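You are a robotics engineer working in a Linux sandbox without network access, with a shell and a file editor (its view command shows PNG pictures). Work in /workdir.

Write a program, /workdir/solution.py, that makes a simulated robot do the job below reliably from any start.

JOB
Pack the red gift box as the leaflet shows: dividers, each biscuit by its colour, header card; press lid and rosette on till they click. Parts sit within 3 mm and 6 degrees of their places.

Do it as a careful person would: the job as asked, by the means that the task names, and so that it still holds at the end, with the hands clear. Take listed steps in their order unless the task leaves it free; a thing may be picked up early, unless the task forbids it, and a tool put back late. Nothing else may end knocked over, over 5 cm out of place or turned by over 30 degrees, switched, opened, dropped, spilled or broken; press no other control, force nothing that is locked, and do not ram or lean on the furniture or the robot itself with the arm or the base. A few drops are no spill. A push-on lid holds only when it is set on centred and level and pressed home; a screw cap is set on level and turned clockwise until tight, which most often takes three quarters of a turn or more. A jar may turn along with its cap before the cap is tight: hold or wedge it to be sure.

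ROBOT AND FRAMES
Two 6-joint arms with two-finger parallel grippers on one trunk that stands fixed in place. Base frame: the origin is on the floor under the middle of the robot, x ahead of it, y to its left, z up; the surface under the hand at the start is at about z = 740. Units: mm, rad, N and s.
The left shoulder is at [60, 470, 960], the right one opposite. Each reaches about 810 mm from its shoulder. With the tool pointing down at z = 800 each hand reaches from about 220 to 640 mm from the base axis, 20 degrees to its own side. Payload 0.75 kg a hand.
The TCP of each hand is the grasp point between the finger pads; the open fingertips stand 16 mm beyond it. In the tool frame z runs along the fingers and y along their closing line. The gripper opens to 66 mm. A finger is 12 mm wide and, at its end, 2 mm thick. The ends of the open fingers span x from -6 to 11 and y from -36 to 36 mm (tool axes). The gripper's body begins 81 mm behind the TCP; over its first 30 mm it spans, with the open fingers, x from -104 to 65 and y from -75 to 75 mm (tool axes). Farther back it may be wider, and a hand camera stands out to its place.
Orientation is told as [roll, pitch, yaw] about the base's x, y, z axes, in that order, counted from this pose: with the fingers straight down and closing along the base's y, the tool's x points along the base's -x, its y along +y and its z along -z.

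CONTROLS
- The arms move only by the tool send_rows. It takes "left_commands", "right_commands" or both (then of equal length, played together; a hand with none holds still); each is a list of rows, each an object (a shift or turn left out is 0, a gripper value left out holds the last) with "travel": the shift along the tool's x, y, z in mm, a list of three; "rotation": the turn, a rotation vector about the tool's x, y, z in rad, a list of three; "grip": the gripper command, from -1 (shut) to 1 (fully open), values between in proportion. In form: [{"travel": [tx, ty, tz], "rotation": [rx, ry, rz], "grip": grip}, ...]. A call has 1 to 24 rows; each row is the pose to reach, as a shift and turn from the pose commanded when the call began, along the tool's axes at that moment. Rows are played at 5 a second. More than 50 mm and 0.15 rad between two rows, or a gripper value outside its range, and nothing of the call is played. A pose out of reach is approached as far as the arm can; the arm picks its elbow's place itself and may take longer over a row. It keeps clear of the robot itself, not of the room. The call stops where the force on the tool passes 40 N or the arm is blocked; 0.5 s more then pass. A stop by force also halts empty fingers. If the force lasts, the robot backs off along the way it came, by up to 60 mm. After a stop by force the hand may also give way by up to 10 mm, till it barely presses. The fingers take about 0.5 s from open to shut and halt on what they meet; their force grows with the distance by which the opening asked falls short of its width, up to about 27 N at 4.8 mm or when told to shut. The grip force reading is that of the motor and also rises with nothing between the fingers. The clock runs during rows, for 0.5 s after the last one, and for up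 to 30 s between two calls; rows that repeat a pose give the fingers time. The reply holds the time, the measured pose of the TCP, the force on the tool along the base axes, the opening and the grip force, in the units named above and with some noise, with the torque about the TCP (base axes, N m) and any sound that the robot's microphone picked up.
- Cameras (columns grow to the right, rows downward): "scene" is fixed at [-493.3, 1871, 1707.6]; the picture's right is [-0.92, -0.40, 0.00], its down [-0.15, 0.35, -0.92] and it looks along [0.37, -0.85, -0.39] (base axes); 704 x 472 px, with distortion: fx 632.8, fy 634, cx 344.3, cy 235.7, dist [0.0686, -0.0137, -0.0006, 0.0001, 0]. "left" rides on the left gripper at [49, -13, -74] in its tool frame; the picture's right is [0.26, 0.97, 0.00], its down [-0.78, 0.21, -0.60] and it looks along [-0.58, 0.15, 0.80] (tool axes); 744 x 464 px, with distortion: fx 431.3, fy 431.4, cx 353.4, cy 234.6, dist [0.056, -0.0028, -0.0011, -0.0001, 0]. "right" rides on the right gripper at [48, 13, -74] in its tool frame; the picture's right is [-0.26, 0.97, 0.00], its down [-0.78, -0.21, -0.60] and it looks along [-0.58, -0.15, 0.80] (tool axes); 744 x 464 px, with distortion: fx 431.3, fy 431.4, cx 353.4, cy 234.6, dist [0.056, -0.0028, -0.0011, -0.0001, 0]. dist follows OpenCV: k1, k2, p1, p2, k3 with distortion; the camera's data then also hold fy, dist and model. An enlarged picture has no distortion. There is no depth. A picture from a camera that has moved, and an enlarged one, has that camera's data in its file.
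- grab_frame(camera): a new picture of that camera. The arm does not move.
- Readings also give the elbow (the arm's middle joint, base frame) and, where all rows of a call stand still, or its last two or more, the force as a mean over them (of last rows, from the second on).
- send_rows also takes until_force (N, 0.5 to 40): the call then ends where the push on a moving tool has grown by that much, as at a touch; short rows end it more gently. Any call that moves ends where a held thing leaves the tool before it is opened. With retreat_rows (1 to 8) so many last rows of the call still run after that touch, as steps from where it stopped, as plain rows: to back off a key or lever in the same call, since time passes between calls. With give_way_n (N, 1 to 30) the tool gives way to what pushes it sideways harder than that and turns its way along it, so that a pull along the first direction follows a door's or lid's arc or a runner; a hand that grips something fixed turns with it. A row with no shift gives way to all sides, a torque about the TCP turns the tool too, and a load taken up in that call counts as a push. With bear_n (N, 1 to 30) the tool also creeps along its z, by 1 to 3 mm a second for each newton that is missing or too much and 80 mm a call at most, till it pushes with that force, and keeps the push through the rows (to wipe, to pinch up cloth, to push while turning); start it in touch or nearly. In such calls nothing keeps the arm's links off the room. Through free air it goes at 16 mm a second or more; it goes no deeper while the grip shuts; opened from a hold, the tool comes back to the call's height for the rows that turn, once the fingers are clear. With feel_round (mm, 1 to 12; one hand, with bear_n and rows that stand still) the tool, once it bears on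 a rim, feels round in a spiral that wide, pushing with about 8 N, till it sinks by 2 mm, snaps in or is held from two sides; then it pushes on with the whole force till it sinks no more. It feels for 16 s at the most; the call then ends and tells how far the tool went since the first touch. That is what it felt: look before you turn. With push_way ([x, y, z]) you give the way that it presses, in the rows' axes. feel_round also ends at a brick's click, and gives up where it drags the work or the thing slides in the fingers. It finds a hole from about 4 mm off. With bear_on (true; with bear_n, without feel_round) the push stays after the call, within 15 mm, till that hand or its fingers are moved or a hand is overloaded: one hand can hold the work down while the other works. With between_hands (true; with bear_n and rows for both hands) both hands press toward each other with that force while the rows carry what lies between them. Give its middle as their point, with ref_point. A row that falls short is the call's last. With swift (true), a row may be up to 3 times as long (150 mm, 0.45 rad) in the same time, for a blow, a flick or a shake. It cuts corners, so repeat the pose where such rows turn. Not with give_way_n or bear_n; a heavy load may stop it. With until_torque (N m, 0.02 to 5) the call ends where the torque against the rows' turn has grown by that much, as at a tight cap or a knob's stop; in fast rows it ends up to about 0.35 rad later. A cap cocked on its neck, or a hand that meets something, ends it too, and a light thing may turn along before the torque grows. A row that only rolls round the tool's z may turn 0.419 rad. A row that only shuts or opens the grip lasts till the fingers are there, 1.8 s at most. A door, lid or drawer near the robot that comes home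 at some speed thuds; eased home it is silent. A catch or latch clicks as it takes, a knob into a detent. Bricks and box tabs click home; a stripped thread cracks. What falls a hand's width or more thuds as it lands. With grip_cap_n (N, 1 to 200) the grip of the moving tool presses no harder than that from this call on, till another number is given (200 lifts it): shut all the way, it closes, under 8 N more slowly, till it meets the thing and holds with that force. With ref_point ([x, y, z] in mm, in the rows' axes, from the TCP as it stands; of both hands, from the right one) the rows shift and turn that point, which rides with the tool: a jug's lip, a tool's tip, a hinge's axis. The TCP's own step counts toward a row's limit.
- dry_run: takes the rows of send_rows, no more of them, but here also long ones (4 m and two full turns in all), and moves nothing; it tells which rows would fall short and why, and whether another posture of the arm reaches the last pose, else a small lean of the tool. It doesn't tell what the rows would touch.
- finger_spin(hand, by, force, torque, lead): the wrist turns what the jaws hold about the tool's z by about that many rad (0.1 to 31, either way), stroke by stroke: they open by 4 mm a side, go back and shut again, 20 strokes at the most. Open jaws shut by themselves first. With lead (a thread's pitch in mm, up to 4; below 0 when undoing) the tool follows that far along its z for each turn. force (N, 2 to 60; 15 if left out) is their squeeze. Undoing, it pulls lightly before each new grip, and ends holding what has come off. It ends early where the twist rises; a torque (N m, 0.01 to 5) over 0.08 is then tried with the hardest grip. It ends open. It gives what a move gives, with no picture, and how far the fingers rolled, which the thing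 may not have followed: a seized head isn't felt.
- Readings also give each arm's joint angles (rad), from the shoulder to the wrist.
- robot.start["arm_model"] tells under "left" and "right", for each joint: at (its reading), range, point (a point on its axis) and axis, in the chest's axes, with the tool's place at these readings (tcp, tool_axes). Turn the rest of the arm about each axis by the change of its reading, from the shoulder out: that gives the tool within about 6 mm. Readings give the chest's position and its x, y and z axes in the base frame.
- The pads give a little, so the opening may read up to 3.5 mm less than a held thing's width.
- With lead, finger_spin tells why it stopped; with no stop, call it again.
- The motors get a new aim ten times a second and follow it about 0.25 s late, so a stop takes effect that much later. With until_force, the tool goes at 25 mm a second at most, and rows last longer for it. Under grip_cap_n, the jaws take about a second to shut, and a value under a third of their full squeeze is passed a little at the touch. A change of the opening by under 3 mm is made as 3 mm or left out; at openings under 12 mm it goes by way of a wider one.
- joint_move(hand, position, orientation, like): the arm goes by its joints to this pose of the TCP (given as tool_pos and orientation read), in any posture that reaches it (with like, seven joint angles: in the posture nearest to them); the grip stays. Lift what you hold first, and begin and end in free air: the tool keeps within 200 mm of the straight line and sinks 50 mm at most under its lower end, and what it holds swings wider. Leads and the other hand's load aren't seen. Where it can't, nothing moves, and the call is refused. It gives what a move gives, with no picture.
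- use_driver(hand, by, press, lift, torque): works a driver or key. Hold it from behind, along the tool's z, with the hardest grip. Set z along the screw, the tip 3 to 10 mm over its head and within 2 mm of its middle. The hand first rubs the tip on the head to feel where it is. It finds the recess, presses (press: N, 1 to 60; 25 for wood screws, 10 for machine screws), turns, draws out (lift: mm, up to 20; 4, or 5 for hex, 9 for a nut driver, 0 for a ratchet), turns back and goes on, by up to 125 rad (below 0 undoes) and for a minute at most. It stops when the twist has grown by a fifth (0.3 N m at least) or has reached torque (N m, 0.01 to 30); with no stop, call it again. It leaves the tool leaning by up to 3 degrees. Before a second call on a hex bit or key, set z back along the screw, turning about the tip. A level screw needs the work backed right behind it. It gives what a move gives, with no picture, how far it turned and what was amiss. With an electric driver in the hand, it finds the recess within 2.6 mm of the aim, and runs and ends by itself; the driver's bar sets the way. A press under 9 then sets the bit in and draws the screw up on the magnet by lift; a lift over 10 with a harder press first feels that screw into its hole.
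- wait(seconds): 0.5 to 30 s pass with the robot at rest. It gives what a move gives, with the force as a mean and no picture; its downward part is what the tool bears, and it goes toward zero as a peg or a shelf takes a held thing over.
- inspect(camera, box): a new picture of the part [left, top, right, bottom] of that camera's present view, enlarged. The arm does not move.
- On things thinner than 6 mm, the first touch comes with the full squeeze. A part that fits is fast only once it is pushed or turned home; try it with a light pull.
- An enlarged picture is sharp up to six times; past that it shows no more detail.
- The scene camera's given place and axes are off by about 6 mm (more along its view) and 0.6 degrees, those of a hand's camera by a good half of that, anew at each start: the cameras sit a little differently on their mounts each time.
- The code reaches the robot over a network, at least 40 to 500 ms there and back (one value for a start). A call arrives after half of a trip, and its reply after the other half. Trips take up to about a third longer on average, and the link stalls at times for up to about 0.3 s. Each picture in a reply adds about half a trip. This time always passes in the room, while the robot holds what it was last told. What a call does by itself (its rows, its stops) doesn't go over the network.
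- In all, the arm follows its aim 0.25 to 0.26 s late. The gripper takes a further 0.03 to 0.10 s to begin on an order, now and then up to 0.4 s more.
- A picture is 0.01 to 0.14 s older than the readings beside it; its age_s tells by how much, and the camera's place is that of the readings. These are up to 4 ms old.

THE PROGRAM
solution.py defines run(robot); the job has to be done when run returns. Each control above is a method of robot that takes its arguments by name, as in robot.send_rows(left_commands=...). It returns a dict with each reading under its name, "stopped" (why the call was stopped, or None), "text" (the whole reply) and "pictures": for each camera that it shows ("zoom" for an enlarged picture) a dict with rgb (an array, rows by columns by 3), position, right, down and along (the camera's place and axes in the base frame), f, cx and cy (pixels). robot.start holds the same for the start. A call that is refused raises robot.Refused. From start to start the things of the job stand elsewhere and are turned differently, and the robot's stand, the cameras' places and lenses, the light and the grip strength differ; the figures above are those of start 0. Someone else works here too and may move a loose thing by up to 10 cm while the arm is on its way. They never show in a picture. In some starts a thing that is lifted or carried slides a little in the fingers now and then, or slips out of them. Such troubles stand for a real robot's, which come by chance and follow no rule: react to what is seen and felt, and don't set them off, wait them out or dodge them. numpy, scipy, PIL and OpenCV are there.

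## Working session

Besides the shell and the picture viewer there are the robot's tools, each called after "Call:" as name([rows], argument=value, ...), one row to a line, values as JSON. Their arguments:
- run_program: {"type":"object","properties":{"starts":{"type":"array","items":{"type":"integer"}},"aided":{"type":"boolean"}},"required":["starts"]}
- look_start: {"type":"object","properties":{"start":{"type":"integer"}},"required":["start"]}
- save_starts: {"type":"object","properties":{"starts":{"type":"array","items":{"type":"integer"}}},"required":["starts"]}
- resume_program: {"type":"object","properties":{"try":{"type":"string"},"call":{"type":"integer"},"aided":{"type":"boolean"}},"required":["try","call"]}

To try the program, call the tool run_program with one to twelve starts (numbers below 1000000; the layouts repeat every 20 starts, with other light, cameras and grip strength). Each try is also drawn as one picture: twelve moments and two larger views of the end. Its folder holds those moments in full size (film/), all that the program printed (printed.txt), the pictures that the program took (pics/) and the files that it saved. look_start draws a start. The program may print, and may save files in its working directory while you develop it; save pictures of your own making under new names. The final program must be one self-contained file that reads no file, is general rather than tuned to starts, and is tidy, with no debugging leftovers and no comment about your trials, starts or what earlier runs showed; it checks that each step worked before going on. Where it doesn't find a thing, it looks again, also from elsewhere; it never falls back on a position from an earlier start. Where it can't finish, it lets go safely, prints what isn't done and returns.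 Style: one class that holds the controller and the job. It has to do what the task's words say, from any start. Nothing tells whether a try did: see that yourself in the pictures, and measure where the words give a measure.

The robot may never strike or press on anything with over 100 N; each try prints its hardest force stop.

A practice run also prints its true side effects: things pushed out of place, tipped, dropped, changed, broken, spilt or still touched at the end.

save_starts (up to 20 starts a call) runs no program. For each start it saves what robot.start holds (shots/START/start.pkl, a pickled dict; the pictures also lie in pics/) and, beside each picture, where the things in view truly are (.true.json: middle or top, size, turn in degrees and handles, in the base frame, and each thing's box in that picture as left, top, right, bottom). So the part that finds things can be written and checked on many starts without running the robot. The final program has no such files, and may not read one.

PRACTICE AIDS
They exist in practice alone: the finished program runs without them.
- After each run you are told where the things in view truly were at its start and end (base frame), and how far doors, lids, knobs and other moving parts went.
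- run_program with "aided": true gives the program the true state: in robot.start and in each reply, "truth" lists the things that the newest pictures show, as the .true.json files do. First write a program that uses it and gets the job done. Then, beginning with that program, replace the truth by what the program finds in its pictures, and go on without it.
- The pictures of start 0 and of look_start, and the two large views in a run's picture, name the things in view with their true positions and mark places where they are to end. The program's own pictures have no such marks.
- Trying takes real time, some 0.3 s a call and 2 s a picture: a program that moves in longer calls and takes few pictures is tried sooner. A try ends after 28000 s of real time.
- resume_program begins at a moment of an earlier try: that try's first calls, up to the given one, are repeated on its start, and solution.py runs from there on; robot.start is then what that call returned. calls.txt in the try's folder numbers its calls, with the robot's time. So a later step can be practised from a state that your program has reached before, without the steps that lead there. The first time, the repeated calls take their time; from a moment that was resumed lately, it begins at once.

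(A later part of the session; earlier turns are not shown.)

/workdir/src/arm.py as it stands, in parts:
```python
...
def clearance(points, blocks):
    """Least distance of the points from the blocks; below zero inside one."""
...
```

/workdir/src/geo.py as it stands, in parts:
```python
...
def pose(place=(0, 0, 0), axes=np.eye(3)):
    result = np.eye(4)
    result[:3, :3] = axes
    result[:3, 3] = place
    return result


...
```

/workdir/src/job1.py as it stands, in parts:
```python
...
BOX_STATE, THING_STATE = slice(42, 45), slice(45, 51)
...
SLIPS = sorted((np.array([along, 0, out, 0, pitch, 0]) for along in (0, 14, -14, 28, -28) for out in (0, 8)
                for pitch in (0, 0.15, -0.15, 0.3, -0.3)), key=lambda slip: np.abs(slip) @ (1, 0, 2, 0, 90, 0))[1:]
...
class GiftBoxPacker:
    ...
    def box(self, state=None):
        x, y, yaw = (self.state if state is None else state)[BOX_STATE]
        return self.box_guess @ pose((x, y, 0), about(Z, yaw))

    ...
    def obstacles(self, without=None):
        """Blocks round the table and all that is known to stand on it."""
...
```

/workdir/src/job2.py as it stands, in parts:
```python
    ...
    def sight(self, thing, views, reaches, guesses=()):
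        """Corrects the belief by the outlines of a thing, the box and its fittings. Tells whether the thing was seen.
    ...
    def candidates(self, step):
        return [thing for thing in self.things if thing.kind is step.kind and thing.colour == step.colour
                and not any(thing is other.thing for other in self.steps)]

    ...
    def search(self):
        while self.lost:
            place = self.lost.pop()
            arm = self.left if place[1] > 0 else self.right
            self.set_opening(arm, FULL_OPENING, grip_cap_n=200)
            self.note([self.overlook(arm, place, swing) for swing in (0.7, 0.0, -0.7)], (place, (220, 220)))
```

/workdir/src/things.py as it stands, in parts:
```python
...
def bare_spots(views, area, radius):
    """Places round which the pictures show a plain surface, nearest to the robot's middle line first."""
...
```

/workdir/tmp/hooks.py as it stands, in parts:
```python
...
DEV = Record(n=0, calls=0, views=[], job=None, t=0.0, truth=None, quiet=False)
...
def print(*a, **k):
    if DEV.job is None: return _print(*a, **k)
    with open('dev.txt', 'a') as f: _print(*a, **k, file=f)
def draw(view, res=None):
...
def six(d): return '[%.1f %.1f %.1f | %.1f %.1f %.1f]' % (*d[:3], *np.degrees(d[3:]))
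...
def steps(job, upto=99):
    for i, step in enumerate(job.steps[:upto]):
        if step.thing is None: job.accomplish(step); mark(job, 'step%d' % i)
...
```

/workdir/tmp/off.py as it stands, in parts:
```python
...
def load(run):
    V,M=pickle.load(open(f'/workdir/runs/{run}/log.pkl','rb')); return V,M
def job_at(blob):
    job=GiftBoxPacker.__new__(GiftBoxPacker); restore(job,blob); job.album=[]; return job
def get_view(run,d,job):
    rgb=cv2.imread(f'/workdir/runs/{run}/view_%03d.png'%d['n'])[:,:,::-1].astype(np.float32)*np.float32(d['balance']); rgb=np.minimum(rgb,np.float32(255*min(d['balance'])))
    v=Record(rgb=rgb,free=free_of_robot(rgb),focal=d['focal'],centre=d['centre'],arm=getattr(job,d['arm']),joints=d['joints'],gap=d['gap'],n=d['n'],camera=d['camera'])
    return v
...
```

View /workdir/tmp/a.jpg

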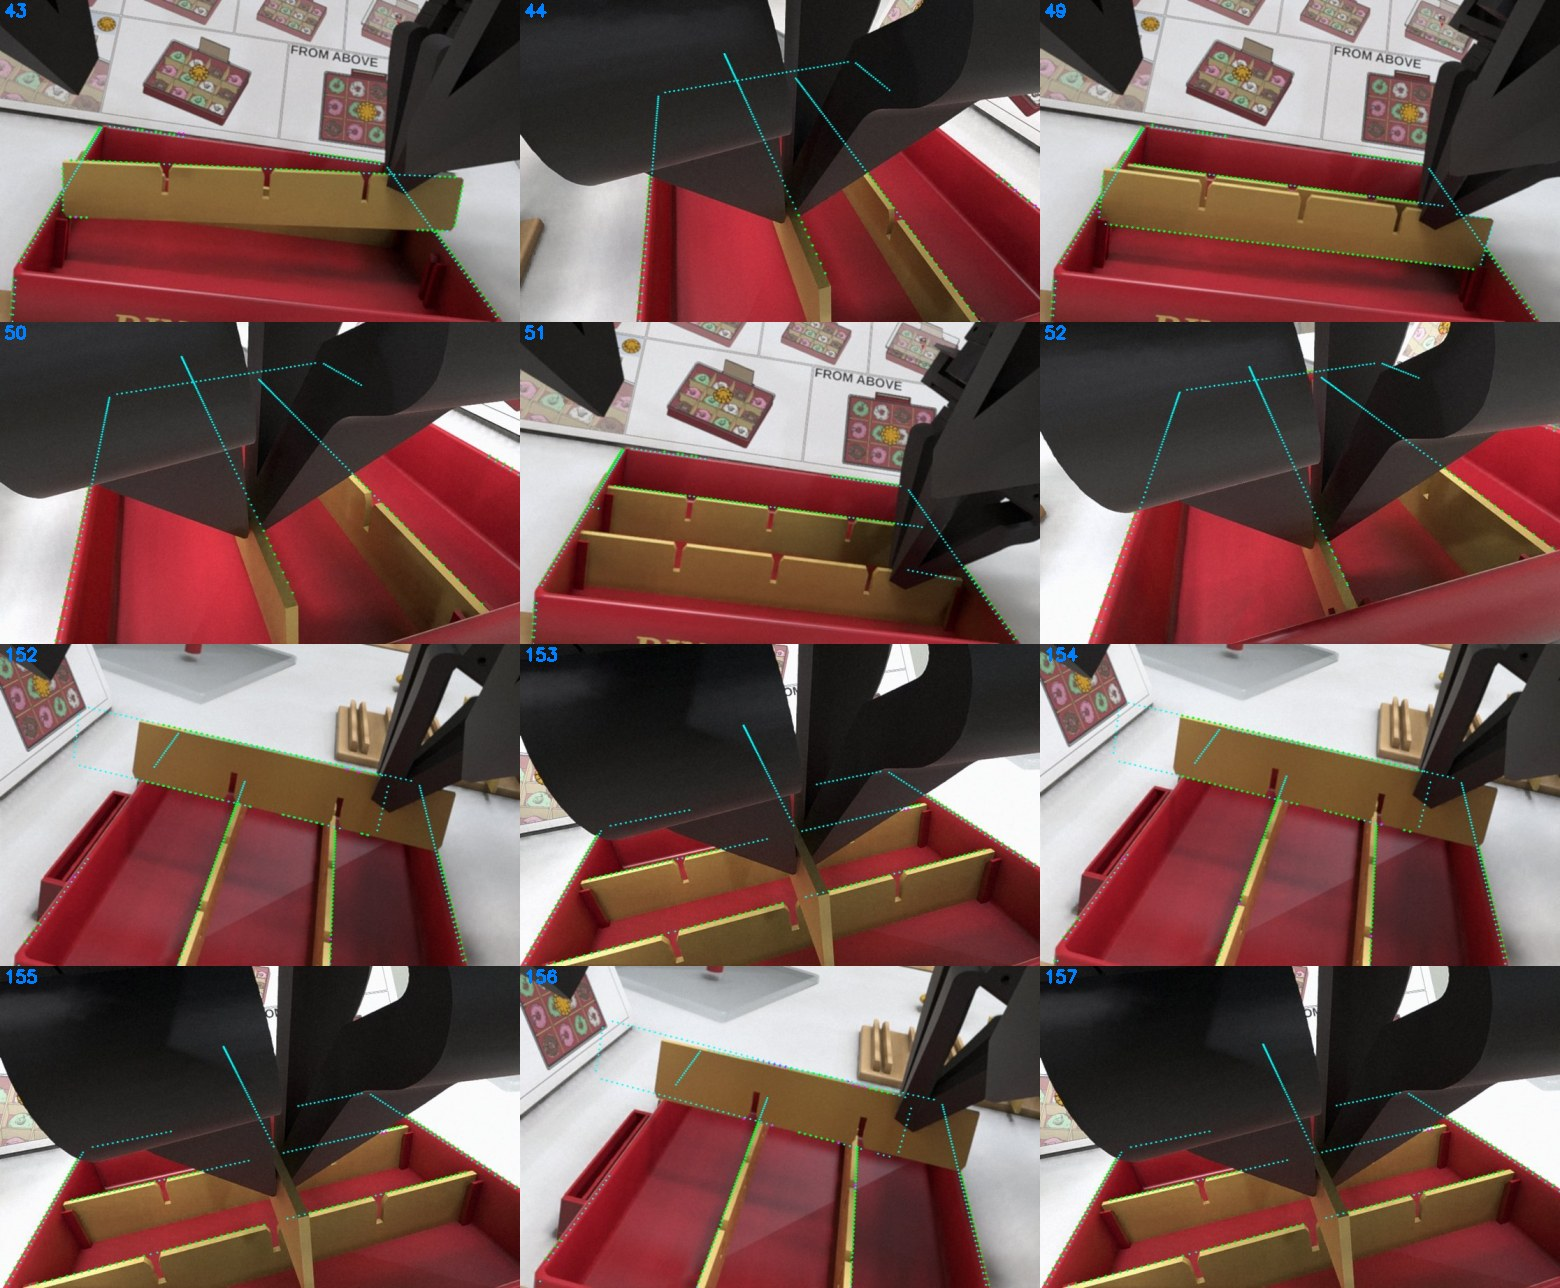

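```bash
cd /workdir && cat > tmp/r1.py <<'E'
exec(open('tmp/off.py').read())
import sys
run,n=sys.argv[1],int(sys.argv[2])
V,M=load(run); job=job_at(V[n+1]['state']); views=[get_view(run,V[k],job) for k in (n,n+1)]
thing=job.focus; _f=fit; outs=[]
def fit(*a,**k):
    r=_f(*a,**k); print(DEV.fit, r.hits[:2].sum(0), r.expected[:2].sum(0), six(r.values[THING_STATE])); outs.append(r); return r
print(job.sight(thing,views,eval(sys.argv[3]) if len(sys.argv)>3 else (10,6,3,1.5,0.8),SLIPS[:int(sys.argv[4]) if len(sys.argv)>4 else 3]))
cv2.imwrite('tmp/a.jpg',np.hstack([draw(v,outs[0]) for v in views]))
E
python tmp/r1.py 031_start18 152
python - <<'E'
import glob,re
for d in sorted(glob.glob('/workdir/runs/02[2-9]*')+glob.glob('/workdir/runs/03*')):
    try: L=open(d+'/dev.txt').read().splitlines()
    except: continue
    o=[];first=False
    for l in L:
        if l.startswith('PICK'): first=True; k=l.split()[1][:2]
        m=re.search(r'sight True.*in hand \[(.*?) \|(.*?)\]',l)
        if m and first:
            v=[float(x) for x in m[1].split()]; r=[float(x) for x in m[2].split()]; first=False
            o.append('%s(%.0f,%.0f,%.0f)'%(k,v[0],v[2],r[1]) if max(abs(v[0]),abs(v[2]))>3.5 or abs(r[1])>3.5 else '.')
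        if 'left the tool' in l: o.append('OUT-'+k)
    print(d.split('/')[-1],''.join(o))
E
grep -n -B22 -A12 'left the tool' runs/031_start26/dev.txt | cut -c1-170
```

```text
   fit fit<sight v152 87/111 rest 246/341 s10 8%
v152 87/111 rest 246/341 s10 8% [87. 87.  0. 87.] [111. 111.  18.  93.] [1.1 -0.2 2.1 | -0.0 -0.7 -0.0]
   fit fit<sight v152 80/107 rest 238/330 s16 8%
v152 80/107 rest 238/330 s16 8% [80. 80.  0. 80.] [107. 107.  18.  89.] [1.2 0.0 2.5 | 0.0 -0.8 0.0]
   fit fit<sight v152 82/109 rest 248/351 s15 8%
v152 82/109 rest 248/351 s15 8% [82. 82.  0. 82.] [109. 109.  18.  91.] [1.2 0.0 2.6 | -0.0 -0.8 0.0]
   fit fit<sight v152 72/106 rest 240/331 s9 8%
v152 72/106 rest 240/331 s9 8% [72. 72.  0. 72.] [106. 106.  18.  88.] [12.7 -0.0 -2.8 | -0.0 -0.8 0.0]
False
022_start3 ...
023_start3 OUT-biOUT-biOUT-biOUT-biOUT-biOUT-biOUT-biOUT-biOUT-biOUT-bi
024_start3 
025_start3 
026_start3 ..
027_start3 
028_start3 
029_start20 ........
029_start22 
029_start26 .....sh(-6,2,0).bi(3,-4,-3)..bi(2,-4,-3)...
029_start27 ......
031_start18 lo(6,6,7)lo(5,11,6)
031_start20 ........bi(5,-3,-0)...........ro(-1,2,-6)
031_start26 ..sh(6,-2,-0).........OUT-bibi(0,4,-0).bi(4,-2,-0)bi(-1,4,-0)....ro(-6,-0,-5)
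031_start27 .lo(4,1,4)..
031_start3 ...............bi(2,4,0)....
271-   settle 2 True [0.2 -0.3 0.3 | -0.0 -0.2 0.2]
272-   slide True [0.6 -0.4 -5.4 | -0.3 0.1 0.0] [-0.  0. -3.] gap 42.6 call 483
273-   sight True v146 50/61 rest 341/392 s9 77% in box [0.5 -24.0 12.0 | 0.0 -0.0 45.0] 
274-   LEFT white True [0.5 0.0 -0.0 | 0.0 0.0 0.0] TRUE [1.1 0.8 0.0] 1.4
275-== mark step11 call 486 t 877 view 148 cpu 66
276-PICK biscuit brown left cost 1.4 at [523.97 178.5 ] offset 0.0 tilt 0.15 call 492 view 150
277-   sight True v150 72/67 rest 1/1 s1 109% in box [-14.1 237.3 12.0 | 0.0 0.0 -29.8] 
278-   slide True [-0.2 1.5 0.3 | 0.0 0.1 0.2] [-5.  3. -1.] gap 51.8 call 497
279-   settle 1 True [-0.4 0.4 0.5 | -0.0 -0.2 0.0]
280-   slide True [0.0 -0.2 0.9 | -0.0 0.1 0.0] [-1.  0.  1.] gap 51.8 call 499
281-   settle 0 True [0.0 -0.2 0.9 | -0.0 0.1 0.0]
282-   slide True [-1.8 0.3 -4.0 | 0.2 0.6 -0.1] [ 5. -3. -1.] gap 35.6 call 501
283-   slide True [-0.8 1.2 -0.1 | 0.2 0.1 -0.2] [-5.  7. -0.] gap 35.6 call 503
284-   settle 2 True [-0.5 0.5 0.1 | 0.0 -0.0 -0.2]
285-   slide True [0.1 -0.3 -1.3 | 0.1 0.0 0.1] [ 1. -0. -0.] gap 35.6 call 506
286-   slide True [-0.1 1.3 -1.0 | 0.2 -0.0 0.1] [-2.  4. -1.] gap 51.8 call 508
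287-PICK biscuit brown right cost 2.3 at [348.02  50.17] offset 0.0 tilt 0.30 call 508 view 151
288-   sight True v151 41/45 rest 9/17 s3 93% in box [-191.4 104.1 11.9 | -0.0 -0.0 75.2] 
289-   slide True [-0.1 -0.5 0.1 | -0.0 -0.0 0.3] [-3. -4. -0.] gap 52.1 call 514
290-   settle 0 True [-0.1 -0.5 0.1 | -0.0 -0.0 0.3]
291-   slide True [0.6 -0.3 -0.6 | -0.2 -0.1 0.0] [-3. -5. -1.] gap 52.1 call 515
292-   settle 1 True [-0.3 0.3 -0.4 | -0.1 0.2 -0.0]
293:   call 518 send_rows stopped: stopped in row 4 (right hand): the held thing left the tool; the commanded pose is now the measured one | right joints allow a turn abo
294-   slide False [-0.8 -2.4 -17.9 | -0.6 0.1 0.3] [-4. -6. -0.] gap 18.5 call 518
295-Trouble: the biscuit is not between the fingers
296-   slide True [-0.3 -0.5 -5.7 | -0.3 0.2 0.1] [ 2.  2. -3.] gap 52.5 call 522
297-box [537.23 -59.15] leaflet [118.86 114.6 ] 0
298-long (561 -59 -0) long (513 -59 -0) short(537 -59 -90) short(537 -11 -90) short(537 -107 -90) brown(490 13 -45) pink(539 13 -45) green(538 -35 -45) green(489 -83 -45)
299-PICK biscuit brown right cost 4.5 at [347.04  47.35] offset 0.0 tilt 0.15 call 529 view 155
300-   sight True v155 54/60 rest 12/16 s3 87% in box [-192.0 106.1 11.8 | -0.0 0.0 60.2] 
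301-   slide True [0.5 -0.4 0.3 | -0.1 -0.0 0.1] [-4. -7. -0.] gap 52.1 call 534
302-   settle 0 True [0.5 -0.4 0.3 | -0.1 -0.0 0.1]
303-   slide True [0.7 0.9 0.1 | 0.3 -0.2 0.0] [ 5.  7. -2.] gap 52.1 call 535
304-   settle 1 True [-0.1 -0.1 -0.1 | 0.1 -0.0 0.1]
305-   slide True [-0.4 -1.2 -7.5 | -0.2 0.1 0.0] [ 8. 17. -1.] gap 36.0 call 538
```

View /workdir/tmp/a.jpg

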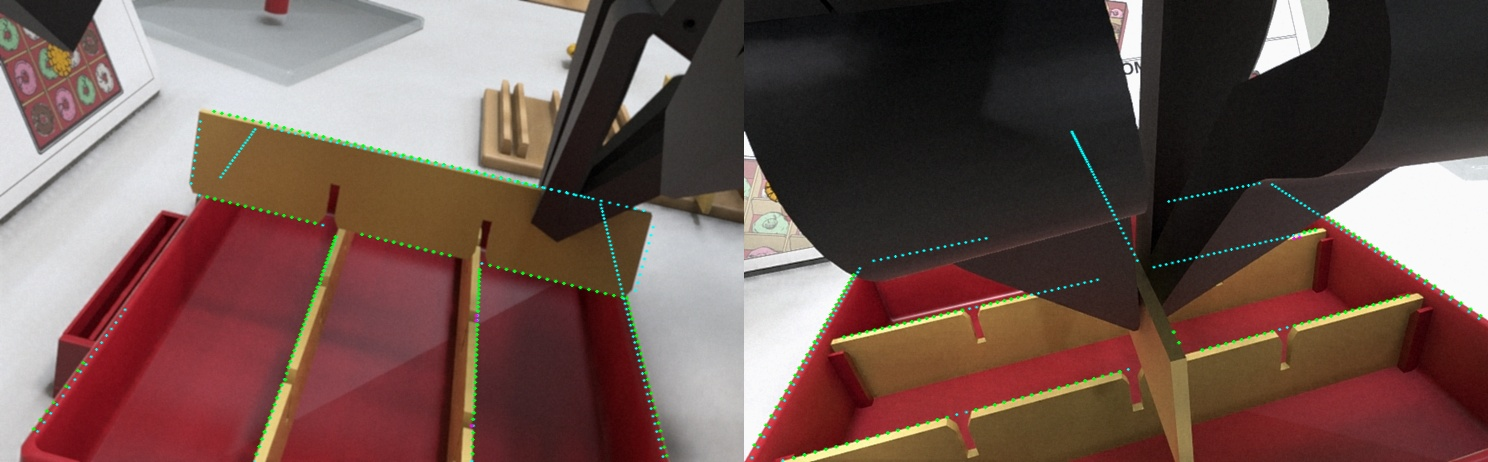

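```bash
cd /workdir && sed -n '/mark step1 /,/mark step4/p' runs/031_start20/dev.txt | cut -c1-170 | grep -v 'settle 0' | head -100
```

```text
== mark step1 call 135 t 264 view 55 cpu 25
PICK short divider None right cost 2.4 at [ 336.29 -299.25] offset -45.0 tilt 0.15 call 135 view 55
   sight True v55 44/52 rest 88/97 s2 87% in box [-108.7 -243.0 22.0 | -0.0 0.0 0.3] 
   slide True [-1.4 -0.2 -1.6 | -0.1 0.3 -0.0] [ 2. -0. -1.] gap 12.5 call 140
   settle 1 True [-0.6 0.5 0.0 | 0.1 0.0 0.1]
   slide True [-1.1 -0.5 -0.3 | -0.1 -0.0 0.2] [ 4.  3. -1.] gap 12.5 call 142
   settle 1 True [-0.4 -0.5 -0.3 | -0.1 -0.2 -0.2]
   call 144 send_rows stopped: stopped in row 1 (right hand): the force on the tool passed its limit at 40 N (the readings are from after the stop); the commanded pose is
   slide True [-0.8 -0.3 -0.4 | -0.1 0.3 -0.3] [-0.  1. -2.] gap 2.3 call 145
   sight True v56 82/93 rest 294/319 s9 88% in box [-0.7 46.3 61.5 | -0.6 0.4 -90.3] in hand [1.0 -0.1 0.7 | -0.1 0.2 0.1]
   slide True [-0.0 -0.5 -1.6 | -0.1 0.4 -0.3] [2. 4. 1.] gap 2.3 call 152
   sight True v58 78/88 rest 268/292 s3 74% in box [-0.1 47.6 53.4 | -0.4 0.3 -90.2] in hand [1.0 0.1 0.6 | -0.0 0.2 -0.0]
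   settle 3 True [0.4 -0.2 1.9 | -0.5 0.5 -0.1]
   slide True [-1.0 -1.2 -0.9 | -0.3 0.6 -0.2] [-2. -2. -1.] gap 2.3 call 158
   sight True v60 79/89 rest 257/279 s1 58% in box [-0.5 46.5 45.4 | -0.6 0.3 -90.4] in hand [1.0 -0.0 0.7 | -0.1 0.2 0.1]
   SINKS 29 True height 28.2
   slide True [-1.0 -0.9 -3.1 | -0.2 0.2 -0.1] [-1. -2. -2.] gap 2.3 call 161
   sight True v62 74/89 rest 194/263 s4 41% in box [-1.3 47.1 35.5 | 0.1 -0.5 -90.1] in hand [1.2 -0.0 -0.0 | -0.2 -0.5 0.1]
   SINKS 20 True height 18.1
   slide True [0.4 0.5 0.1 | 0.1 0.3 -0.5] [-3. -4.  0.] gap 2.3 call 164
   sight True v64 30/31 rest 208/223 s3 101% in box [0.1 48.2 18.2 | -0.0 0.3 -90.4] in hand [1.2 -0.1 -0.1 | -0.2 -0.6 0.1]
   SINKS 0 True height 0.4
   slide True [-1.5 0.0 -7.0 | -0.4 0.7 -0.1] [ 6.  9. -2.] gap 13.3 call 168
   sight True v66 69/70 rest 341/358 s7 100% in box [-0.0 47.7 17.4 | 0.3 0.5 -90.3] 
   LEFT short divider True [-0.0 -0.3 -0.6 | 0.5 0.1 -0.3] TRUE [0.0 -0.0 0.0] 0.0
== mark step2 call 171 t 334 view 68 cpu 31
PICK short divider None right cost 1.7 at [ 306.29 -299.25] offset 0.0 tilt 0.00 call 171 view 68
   sight True v68 19/38 rest 25/40 s5 53% in box [-143.0 -243.4 22.0 | 0.0 -0.0 -0.4] 
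   slide True [-1.4 -0.4 -1.3 | -0.3 0.2 -0.1] [ 2.  2. -1.] gap 13.0 call 176
   settle 1 True [-0.5 -0.1 -1.3 | -0.1 -0.1 -0.3]
   slide True [-1.1 -0.7 -0.6 | -0.2 0.3 -0.3] [-2. -1. -1.] gap 13.0 call 178
   settle 2 True [-0.6 -0.3 -0.5 | -0.1 0.3 -0.1]
   slide True [-1.2 -0.5 -0.4 | -0.0 0.1 -0.1] [-6. -5. -4.] gap 1.4 call 182
   sight True v69 113/125 rest 224/352 s6 86% in box [2.1 0.7 64.9 | 0.4 0.1 -90.1] in hand [-0.0 -0.0 -0.5 | -0.0 0.1 0.1]
   slide True [1.0 1.1 1.4 | 0.3 -0.1 -0.1] [ 2.  2. -0.] gap 1.4 call 187
   settle 1 True [0.6 -0.8 1.4 | -0.2 0.2 -0.1]
   sight True v71 117/122 rest 230/314 s28 97% in box [1.3 0.2 56.6 | 0.1 0.1 -90.1] in hand [0.1 0.0 -0.6 | -0.0 0.0 0.1]
   settle 2 True [0.5 0.2 1.5 | 0.0 0.0 -0.1]
   slide True [0.2 -3.0 -3.8 | -0.2 0.4 -0.0] [ 3.  2. -1.] gap 1.4 call 193
   sight True v73 97/107 rest 221/282 s11 91% in box [-0.3 -3.9 43.3 | -0.5 0.3 -89.8] in hand [0.1 -0.0 -0.2 | -0.2 0.2 0.0]
   SINKS 29 False height 26.0
   slide True [-0.8 -0.8 -8.0 | -0.5 0.6 -0.1] [ 6.  6. -3.] gap 1.4 call 196
   sight True v75 104/118 rest 216/295 s4 80% in box [-1.4 -5.3 54.8 | -1.4 0.2 -89.9] in hand [0.0 -0.0 -0.1 | -0.0 0.1 0.0]
   slide True [1.2 1.7 2.8 | 0.4 -0.2 -0.0] [-6. -6. -1.] gap 1.4 call 199
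   settle 2 True [-0.2 0.5 1.0 | -0.2 0.2 -0.0]
   sight True v77 114/122 rest 233/308 s18 94% in box [0.6 1.8 56.3 | -0.1 0.0 -90.1] in hand [0.3 -0.0 -0.5 | -0.0 0.1 0.1]
   settle 7 True [1.0 0.8 -0.2 | -0.1 0.1 -0.1]
   slide True [0.1 -2.4 -3.0 | -0.4 0.2 -0.2] [-12. -14.  -1.] gap 1.4 call 211
   sight True v79 97/112 rest 223/289 s6 74% in box [-0.2 -3.3 44.7 | -0.4 0.1 -90.1] in hand [0.1 -0.0 -0.1 | -0.2 0.2 0.1]
   SINKS 29 False height 27.1
   slide True [-1.2 -1.5 -8.9 | -0.5 0.7 -0.1] [15. 18. -2.] gap 1.4 call 214
   sight True v81 101/116 rest 222/294 s16 88% in box [-2.1 -5.6 53.1 | -1.4 -0.0 -90.2] in hand [-0.0 -0.0 -0.0 | -0.1 0.0 -0.0]
   slide True [2.0 0.7 1.2 | 0.2 -0.0 -0.2] [-0.  1. -0.] gap 1.4 call 217
   settle 2 True [0.0 -0.0 0.2 | -0.4 0.5 -0.0]
   sight True v83 110/120 rest 231/306 s4 91% in box [-0.1 0.4 56.0 | -0.9 0.1 -90.1] in hand [0.1 -0.0 -0.3 | -0.0 0.1 0.0]
   slide True [-0.7 -0.5 -2.4 | 0.1 0.5 -0.2] [-5. -6. -2.] gap 1.4 call 222
   sight True v85 101/109 rest 223/285 s3 93% in box [-0.9 -0.5 44.7 | -0.1 0.5 -90.2] in hand [0.1 0.0 -0.1 | -0.2 0.1 0.0]
   SINKS 29 True height 27.1
   slide True [0.7 2.0 -0.8 | 0.4 0.2 0.2] [ 2.  3. -0.] gap 1.4 call 225
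   sight True v87 90/100 rest 210/277 s13 91% in box [0.8 0.4 37.2 | 0.2 0.5 -89.9] in hand [-0.0 0.0 0.1 | -0.4 0.0 0.0]
   SINKS 20 True height 19.5
   slide True [-0.4 0.1 0.2 | 0.1 -0.0 0.1] [ 1.  2. -0.] gap 1.4 call 228
   sight True v89 40/45 rest 179/236 s8 92% in box [0.2 -0.1 16.2 | 0.2 0.3 -90.1] in hand [-0.0 -0.2 1.6 | -0.5 0.1 0.0]
   SINKS 0 True height -1.7
   slide True [0.0 -0.6 -6.9 | -0.5 0.7 -0.2] [ 6.  8. -1.] gap 13.3 call 232
   sight True v91 71/71 rest 250/293 s1 102% in box [-0.0 -0.2 16.2 | 0.3 0.3 -90.0] 
   LEFT short divider True [-0.0 -0.2 -1.8 | 0.4 0.0 -0.0] TRUE [-0.1 0.0 0.0] 0.1
== mark step3 call 235 t 441 view 93 cpu 40
PICK short divider None right cost 1.3 at [ 273.29 -299.25] offset 0.0 tilt 0.00 call 235 view 93
   sight True v93 29/38 rest 26/52 s0 80% in box [-173.8 -244.3 22.0 | -0.0 0.0 -0.3] 
   slide True [-2.5 -0.3 -2.3 | -0.3 0.3 -0.1] [ 0. -2. -2.] gap 13.0 call 240
   settle 1 True [-0.6 -0.2 -1.3 | -0.0 -0.3 -0.0]
   slide True [-2.1 -1.4 -0.6 | -0.2 0.2 -0.1] [-3. -4. -2.] gap 13.0 call 242
   settle 1 True [0.1 -0.2 -0.1 | 0.3 -0.4 0.1]
   slide True [-1.0 -0.9 -0.4 | -0.1 0.1 -0.3] [ 1.  0. -1.] gap 1.4 call 245
   sight True v94 108/125 rest 228/293 s3 85% in box [0.1 -47.8 64.1 | -0.2 0.6 -90.0] in hand [0.9 -0.0 -0.0 | 0.0 0.4 0.0]
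   slide True [0.3 1.1 -0.8 | -0.1 -0.0 -0.2] [ 9. 11.  0.] gap 1.4 call 250
   settle 2 True [0.5 0.7 0.6 | -0.1 0.4 0.1]
   sight True v96 104/127 rest 191/260 s3 80% in box [0.2 -47.5 55.7 | -0.4 0.3 -89.8] in hand [0.8 -0.0 0.0 | 0.0 0.4 0.0]
   slide True [-1.1 -0.9 -1.0 | -0.3 0.0 0.2] [-11. -10.  -2.] gap 1.4 call 255
   sight True v98 94/125 rest 163/228 s15 58% in box [-0.4 -47.9 46.5 | -0.2 -0.0 -89.9] in hand [1.3 0.0 -0.5 | 0.1 0.7 0.2]
   SINKS 29 True height 28.7
   slide True [0.5 -3.3 -1.9 | -0.2 0.4 -0.1] [-4. -6. -0.] gap 1.4 call 258
   sight True v100 102/114 rest 184/204 s9 69% in box [-0.8 -52.6 35.9 | -0.4 -0.1 -90.2] in hand [1.4 -0.0 -0.2 | 0.1 0.5 0.1]
   SINKS 20 False height 18.2
   slide True [-1.6 -2.2 -6.9 | -0.4 0.6 -0.2] [-5. -5. -4.] gap 1.4 call 261
   sight True v102 106/126 rest 179/263 s8 85% in box [-2.3 -54.6 55.9 | -1.1 0.0 -89.9] in hand [0.8 -0.1 0.5 | -0.0 0.4 0.0]
   slide True [0.5 0.2 1.2 | 0.0 0.0 0.0] [-3. -0. -0.] gap 1.4 call 264
   sight True v104 104/126 rest 173/260 s5 81% in box [0.7 -47.8 55.7 | 0.0 -0.0 -90.0] in hand [0.7 -0.1 0.6 | -0.0 0.3 0.0]
   settle 3 True [0.1 0.3 0.1 | 0.2 0.2 -0.1]
   slide True [-1.0 -0.8 -0.4 | -0.2 0.1 0.1] [-5. -4.  1.] gap 1.4 call 270
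   sight True v106 106/124 rest 151/235 s7 86% in box [-0.0 -48.5 47.0 | -0.3 0.0 -90.0] in hand [0.9 -0.1 0.5 | -0.0 0.5 0.1]
   SINKS 29 True height 29.3
   slide True [-0.3 0.3 -1.1 | 0.2 0.1 0.5] [-4. -4. -1.] gap 1.4 call 273
   sight True v108 91/103 rest 156/193 s15 86% in box [-1.2 -48.3 37.1 | -0.0 0.3 -89.5] in hand [0.9 -0.1 0.4 | -0.0 0.6 0.0]
   SINKS 20 True height 19.4
   slide True [0.1 1.7 0.9 | 0.1 -0.1 0.1] [-5. -3. -0.] gap 1.4 call 276
   sight True v110 39/44 rest 182/209 s14 92% in box [0.4 -47.6 18.5 | 1.0 -0.8 -89.8] in hand [0.9 -0.1 0.2 | -0.0 -0.2 -0.1]
   SINKS 0 True height 1.9
   slide True [-0.8 -1.7 -6.2 | -0.4 0.7 0.2] [-2. -2. -3.] gap 13.3 call 280
```

```bash
cd /workdir && sed -n '/mark step14/,/mark step17/p' runs/031_start20/dev.txt | cut -c1-170 | grep -v 'settle 0' | head -90
```

```text
== mark step14 call 589 t 1113 view 184 cpu 87
PICK biscuit brown left cost 4.7 at [450.29 153.  ] offset 0.0 tilt 0.60 call 589 view 184
   sight True v184 39/39 rest 160/219 s10 103% in box [3.0 205.7 12.0 | -0.0 0.0 -119.9] 
   slide True [0.6 -0.1 -1.7 | 0.0 -0.1 0.0] [ 4. -4. -2.] gap 51.6 call 595
   slide True [0.5 -0.5 -0.0 | -0.2 -0.2 0.1] [ 6. -3. -2.] gap 51.6 call 596
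   slide True [-0.6 1.4 -3.4 | 0.5 0.2 -0.1] [ 7. -3. -3.] gap 36.2 call 598
   sight True v185 93/99 rest 145/247 s4 95% in box [50.0 -23.8 61.0 | -0.1 -0.2 -45.0] in hand [-1.0 0.1 -0.1 | 0.0 -0.0 -0.0]
   slide True [-0.5 0.7 1.1 | -0.1 0.2 0.2] [-10.  12.  -1.] gap 36.2 call 605
   sight True v187 86/101 rest 133/214 s9 85% in box [47.1 -22.9 47.6 | -0.3 0.0 -44.9] in hand [-0.8 0.1 -0.5 | 0.0 -0.0 -0.0]
   slide True [0.3 1.1 -0.2 | 0.2 -0.1 0.0] [-2.  3.  0.] gap 36.2 call 608
   settle 7 False [-0.8 1.9 -5.1 | -0.3 -0.3 -0.2]
   slide True [-1.7 1.5 -4.7 | 0.4 0.5 0.0] [-1.  2. -1.] gap 42.3 call 617
   sight True v189 44/44 rest 179/260 s8 103% in box [47.4 -22.6 12.1 | 0.0 -0.0 -45.0] 
   LEFT brown True [-0.6 1.4 0.1 | 0.0 -0.0 0.0] TRUE [-1.0 4.0 0.0] 4.1
== mark step15 call 620 t 1174 view 191 cpu 90
box [446.99 -51.92] leaflet [129.44  51.83] -6
long (423 -52 -0) long (471 -52 -0) short(447 -52 -90) short(447 -100 -90) short(447 -4 -90) pink(448 18 -45) brown(445 -123 -45) pink(400 -29 -45) green(398 -77 -45) gre
PICK biscuit pink left cost 1.1 at [394.89 231.  ] offset 0.0 tilt 0.00 call 664 view 209
   sight True v209 71/70 rest 7/15 s4 103% in box [-52.3 280.5 12.1 | -0.0 0.0 -30.0] 
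   slide True [-1.6 2.2 -1.7 | 0.2 0.4 0.3] [-6.  4. -2.] gap 51.9 call 669
   settle 1 True [-0.2 0.9 -1.4 | 0.1 -0.1 -0.1]
   slide True [0.8 -0.4 0.5 | -0.2 -0.3 -0.3] [ 1. -1. -1.] gap 51.9 call 671
   settle 1 True [-0.5 0.6 0.5 | 0.1 0.0 0.3]
   slide True [-1.4 -0.3 -2.1 | 0.2 0.1 -0.0] [-3.  1. -2.] gap 35.7 call 674
   slide True [-0.2 -0.5 -2.2 | 0.0 -0.1 0.1] [ 4. -5. -1.] gap 35.7 call 676
   slide True [-1.7 1.4 -1.0 | 0.2 0.2 -0.0] [-2.  3. -1.] gap 35.7 call 677
   slide True [-0.2 0.4 -4.3 | 0.4 0.2 0.0] [ 3. -5. -2.] gap 51.6 call 679
PICK biscuit pink right cost 2.0 at [293.84  68.13] offset 0.0 tilt 0.30 call 679 view 210
   sight True v210 36/42 rest 19/35 s6 82% in box [-154.9 119.9 11.9 | 0.0 -0.0 60.0] 
   slide True [-0.1 0.6 0.9 | 0.1 0.0 0.3] [-1. -2. -1.] gap 51.9 call 685
   slide True [0.2 -2.1 -0.4 | -0.1 -0.0 -0.1] [-4. -8. -1.] gap 51.9 call 686
   settle 3 True [0.1 0.1 0.4 | 0.5 -0.0 0.0]
   slide True [-0.3 -0.9 -0.1 | -0.3 0.2 0.1] [-3. -6. -0.] gap 51.9 call 692
   settle 1 True [-0.4 -0.2 0.2 | -0.2 0.2 0.1]
   slide True [-1.0 -2.0 -6.5 | -0.8 0.5 0.1] [ 2.  8. -2.] gap 35.7 call 695
   sight True v211 94/112 rest 124/170 s9 79% in box [51.0 -72.1 55.2 | 0.0 0.2 44.9] in hand [-2.5 -0.2 0.5 | -0.0 -0.0 0.0]
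   slide True [-1.3 -1.4 -1.4 | -0.1 0.1 -0.3] [ 2.  2. -1.] gap 35.7 call 700
   settle 1 True [-0.3 0.8 -0.6 | 0.2 -0.5 0.1]
   sight True v213 83/98 rest 112/161 s5 86% in box [48.1 -71.1 45.2 | -0.0 -0.5 45.1] in hand [-2.7 -0.3 0.6 | -0.0 -0.0 0.0]
   slide True [-1.3 -1.3 -2.1 | -0.3 0.3 -0.1] [-5. -4. -1.] gap 35.7 call 704
   settle 2 True [0.2 0.4 -1.3 | 0.2 -0.3 0.2]
   slide True [-1.7 -2.8 -4.9 | -0.5 0.5 -0.0] [-3. -1. -1.] gap 41.8 call 708
   sight True v215 59/64 rest 172/200 s11 94% in box [48.2 -71.1 12.1 | -0.0 0.0 45.0] 
   LEFT pink True [0.2 0.9 0.1 | -0.0 -0.0 0.0] TRUE [-0.2 0.9 0.0] 0.9
== mark step16 call 711 t 1355 view 217 cpu 110
PICK card None right cost 2.3 at [289.14 -51.  ] offset -22.0 tilt 0.30 call 711 view 217
   sight True v217 146/146 rest 209/311 s19 101% in box [-158.7 -0.9 42.9 | 0.0 -0.1 -0.5] 
   slide True [0.3 -0.1 0.6 | 0.1 0.1 -0.2] [1. 2. 0.] gap 15.7 call 719
   slide True [-1.1 -0.7 0.1 | -0.2 0.0 0.1] [ 0.  2. -1.] gap 15.7 call 720
   settle 2 True [-0.4 0.1 0.4 | 0.2 -0.2 0.2]
   slide True [0.5 -1.3 -1.9 | -0.3 0.2 -0.0] [-1. -2. -2.] gap 1.4 call 724
   sight True v219 222/219 rest 135/179 s11 102% in box [88.7 -2.6 79.4 | -2.7 -0.1 -0.0] in hand [1.0 0.1 2.9 | -0.0 2.3 -0.0]
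   slide True [0.4 -2.7 -5.3 | -0.1 0.4 -0.2] [-2.  0. -2.] gap 1.4 call 729
   settle 5 True [0.2 -0.7 -0.3 | 0.0 -0.3 0.0]
   sight True v221 218/157 rest 127/158 s5 100% in box [87.4 -0.7 59.6 | 0.1 -0.5 0.1] in hand [1.2 -0.1 1.7 | -0.0 2.5 -0.0]
   settle 1 True [0.1 -0.3 1.1 | 0.3 -0.5 0.0]
   slide True [2.7 0.7 5.6 | 0.4 -0.5 -0.4] [-4. -3.  1.] gap 1.4 call 739
   sight True v223 187/166 rest 107/134 s6 105% in box [89.2 0.8 54.5 | 0.8 -0.5 -0.7] in hand [0.9 -0.2 0.6 | -0.1 2.2 -0.2]
   slide True [1.5 1.1 7.4 | 0.2 -0.6 -0.1] [6. 4. 2.] gap 1.4 call 742
   sight True v225 169/145 rest 110/134 s13 110% in box [88.2 2.0 53.4 | 2.3 -0.0 -0.4] in hand [0.1 0.2 0.7 | -0.7 0.4 -0.2]
   SINKS 9 False height 15.9
   slide True [1.1 -2.4 -4.5 | -0.6 0.0 -0.2] [18. 14. -0.] gap 1.4 call 745
   sight True v227 221/218 rest 138/172 s4 102% in box [89.2 -0.6 79.8 | 1.9 -0.7 -0.6] in hand [-0.3 -0.1 0.0 | 0.1 0.2 -0.1]
   slide True [0.3 -0.6 2.0 | -0.2 0.1 -0.1] [ 5.  3. -0.] gap 1.4 call 748
   sight True v229 220/187 rest 121/152 s3 101% in box [87.6 -0.6 60.9 | -0.1 0.1 -0.2] in hand [-0.1 -0.0 0.3 | 0.0 0.2 -0.1]
   slide True [0.7 -3.3 -2.8 | -0.3 0.4 -0.5] [-14. -11.  -3.] gap 1.4 call 752
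   sight True v231 142/130 rest 98/121 s4 107% in box [87.3 -3.2 45.3 | -0.3 0.2 -0.2] in hand [0.1 -0.1 -0.4 | 0.1 0.2 -0.3]
   SINKS 9 False height 6.5
   slide True [0.2 -1.0 -2.4 | -0.3 0.1 -0.1] [-7. -5. -3.] gap 1.4 call 755
   sight True v233 221/218 rest 141/178 s16 102% in box [88.0 -1.7 82.1 | -0.5 0.4 0.2] in hand [-0.0 -0.1 0.2 | 0.0 0.2 -0.1]
   slide True [-0.5 0.6 2.0 | -0.1 -0.0 0.1] [-16. -10.  -2.] gap 1.4 call 758
   sight True v235 217/188 rest 117/151 s3 100% in box [87.3 0.7 60.3 | -0.0 -0.0 -0.0] in hand [-0.0 -0.0 0.5 | 0.0 0.1 -0.1]
   settle 6 True [0.2 -0.2 -1.6 | 0.4 -0.4 -0.0]
   slide True [1.6 0.7 6.3 | 0.5 -0.3 -0.3] [-3. -1.  1.] gap 1.4 call 767
   sight True v237 189/164 rest 108/131 s2 109% in box [88.9 0.6 54.7 | 0.7 -0.6 -0.3] in hand [-0.2 -0.1 -0.1 | 0.1 -0.0 -0.2]
   slide True [2.0 1.7 5.5 | 0.7 -0.6 0.1] [5. 4. 1.] gap 1.4 call 770
   sight True v239 154/145 rest 105/128 s8 107% in box [87.5 1.7 53.0 | 3.6 -0.8 -0.0] in hand [-1.9 -0.2 -1.1 | 0.2 -2.8 -0.2]
   SINKS 9 False height 16.5
   slide True [1.2 -2.2 -1.6 | -0.3 -0.1 -0.1] [-9. -7. -3.] gap 1.4 call 773
   sight True v241 221/218 rest 137/176 s2 102% in box [88.7 -0.8 82.3 | 3.5 -0.8 -0.0] in hand [-1.9 -0.0 -1.0 | 0.0 -3.0 -0.1]
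   slide True [-0.1 -0.9 1.2 | -0.3 -0.2 0.2] [-18. -14.  -3.] gap 1.4 call 776
   sight True v243 217/165 rest 108/140 s2 102% in box [87.3 -1.0 60.1 | -0.2 -0.2 0.1] in hand [-1.7 -0.0 -0.7 | 0.0 -3.0 -0.1]
   settle 1 True [-0.3 -0.5 1.3 | -0.1 -0.1 -0.0]
   slide True [-0.3 -2.2 -6.4 | -0.4 0.5 -0.2] [18. 13. -1.] gap 1.4 call 781
   sight True v245 132/118 rest 91/107 s4 105% in box [88.0 -2.6 40.7 | -0.3 0.4 -0.3] in hand [-2.1 -0.0 -0.2 | 0.1 -3.1 -0.2]
   SINKS 9 True height 1.9
   slide True [0.1 -1.2 -0.2 | -0.0 0.2 -0.1] [-3. -2. -1.] gap 1.4 call 784
   sight True v247 124/116 rest 92/109 s2 105% in box [87.7 -1.5 39.1 | -0.1 0.2 -0.1] in hand [-1.7 0.1 -0.5 | 0.0 -2.9 -0.2]
   SINKS 0 True height 0.2
   slide True [0.2 -1.6 -4.8 | -0.3 0.3 -0.1] [12.  8.  0.] gap 16.5 call 788
```

```bash
cd /workdir && cat tmp/exp8.py; cat tmp/sub.py; ls runs | tail -20; du -sh runs; df -h /workdir | tail -1
cat > tmp/r2.py <<'E'
exec(open('tmp/off.py').read())
run='031_start20'
V,M=load(run); job=job_at(V[192]['state']); views=[get_view(run,V[k],job) for k in (191,192)]
depth=job.box()[0,3]-125
spots=bare_spots(views,((depth+30,0),(130,220)),30.5); print(len(spots),np.array(spots)[:30,:2].round() if spots else '')
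blocks=job.obstacles()[1:]
print([(round(clearance(s[None],blocks)),round(clearance(s[None]+70*Z,blocks))) for s in spots])
step=job.steps[16]; th=job.candidates(step); print(len(th),[t.pose[:3,3] for t in th], job.arms[0].hand)
cv2.imwrite('tmp/a.jpg',np.hstack([draw(v) for v in views]))
E
python tmp/r2.py
```

```text
def body(job):
    job.park(job.right); arm=job.left
    t=min((t for t in job.things if t.colour=='green' and not t.packed),key=lambda t:np.linalg.norm(t.pose[:2,3]-(370,270)))
    home=t.pose[:3,3].copy(); home[2]=TABLE+12; DEV.quiet=True
    def look(g):
        job.set_opening(arm,66,grip_cap_n=200); job.attend(t,t.kind.loose); return job.sight(t,[job.snap(arm)],(10,6,3,1.5,1))
    for h,part in ((-3,42),(0,42),(2.5,42),(2.5,48),(0,48)):
        g=pose((0,0,h),hand_axes(0,0.15)); out=[]
        t.pose=pose(t.pose[:3,3],about(Z,-0.6))
        goal=lambda r: shifted(job.where(t)@g@inverse(TIPS),r*Z)
        job.go(arm,goal(45)); look(g)
        for k in range(5):
            job.set_opening(arm,52); job.slide(arm,goal(0),8.); job.settle(arm,goal(0),.6,1.,.02)
            job.set_opening(arm,0,grip_cap_n=4); gap=arm.gap
            held=inverse(job.tool(arm)@TIPS)@job.where(t)
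            t.pose,t.arm,arm.held=pose(held[:3,3]*(1,0,1),g[:3,:3].T),arm,t
            up=pose(home+(20-h)*Z,about(Z,-0.6))@inverse(TIPS@t.pose)
            job.slide(arm,up,8.,free=False); gap2=arm.gap
            job.release(arm,part); p=t.pose[:3,3].copy(); t.pose=pose((*p[:2],TABLE+12),about(Z,-0.6))
            job.slide(arm,goal(45)); ok=look(g)
            d=(t.pose[:3,3]-p)@about(Z,-0.6)
            out.append('(%.1f %.1f g%.1f/%.1f%s)'%(d[0],d[1],gap,gap2,'' if ok else ' LOST'))
        print('RES',h,part,*out)
    g=pose((0,0,8),hand_axes(0,0.15))
    for depth,d in ((4,(3,0,0)),(4,(0,-3,0)),(8,(-3,0,0)),(8,(0,3,0)),(12,(3,3,0))):
        p=t.pose[:3,3].copy(); T=job.where(t)@g@inverse(TIPS)
        job.set_opening(arm,0); job.slide(arm,shifted(T,4*Z)); job.settle(arm,shifted(T,4*Z))
        job.slide(arm,shifted(T,-depth*Z),3.,free=False); a=difference(job.tool(arm),T)[:3]; f=force(arm)
        job.slide(arm,shifted(T,-depth*Z+d),1.,free=False); b=difference(job.tool(arm),T)[:3]
        job.slide(arm,shifted(job.tool(arm),45*Z)); look(g)
        print('RES nudge',depth,d,'down',a,f,'dragged',b,'moved',(t.pose[:3,3]-p)[:2])
def run(robot): dev_run(robot,body,('021_start3','step7'))
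def sub(f,a,b,n=1):
    s=open(f).read(); assert s.count(a)>=1,(f,a); open(f,'w').write(s.replace(a,b) if n==0 else s.replace(a,b,n))
def cut(f,a,b,new):
    s=open(f).read(); i=s.index(a); j=s.index(b,i+1) if b else len(s); open(f,'w').write(s[:i]+new+s[j:])
018_start3
019_start3
020_start3
021_start3
022_start3
023_start3
024_start3
025_start3
026_start3
027_start3
028_start3
029_start20
029_start22
029_start26
029_start27
031_start18
031_start20
031_start26
031_start27
031_start3
3.0G	runs
/dev/vda        252G  5.3G   76G   7% /
3 [[258.  50.]
 [276.  50.]
 [438. 176.]]
[(70, 63), (67, 66), (42, 67)]
1 [array([394.79, 228.  , 752.  ])] 199.81533975148153
```

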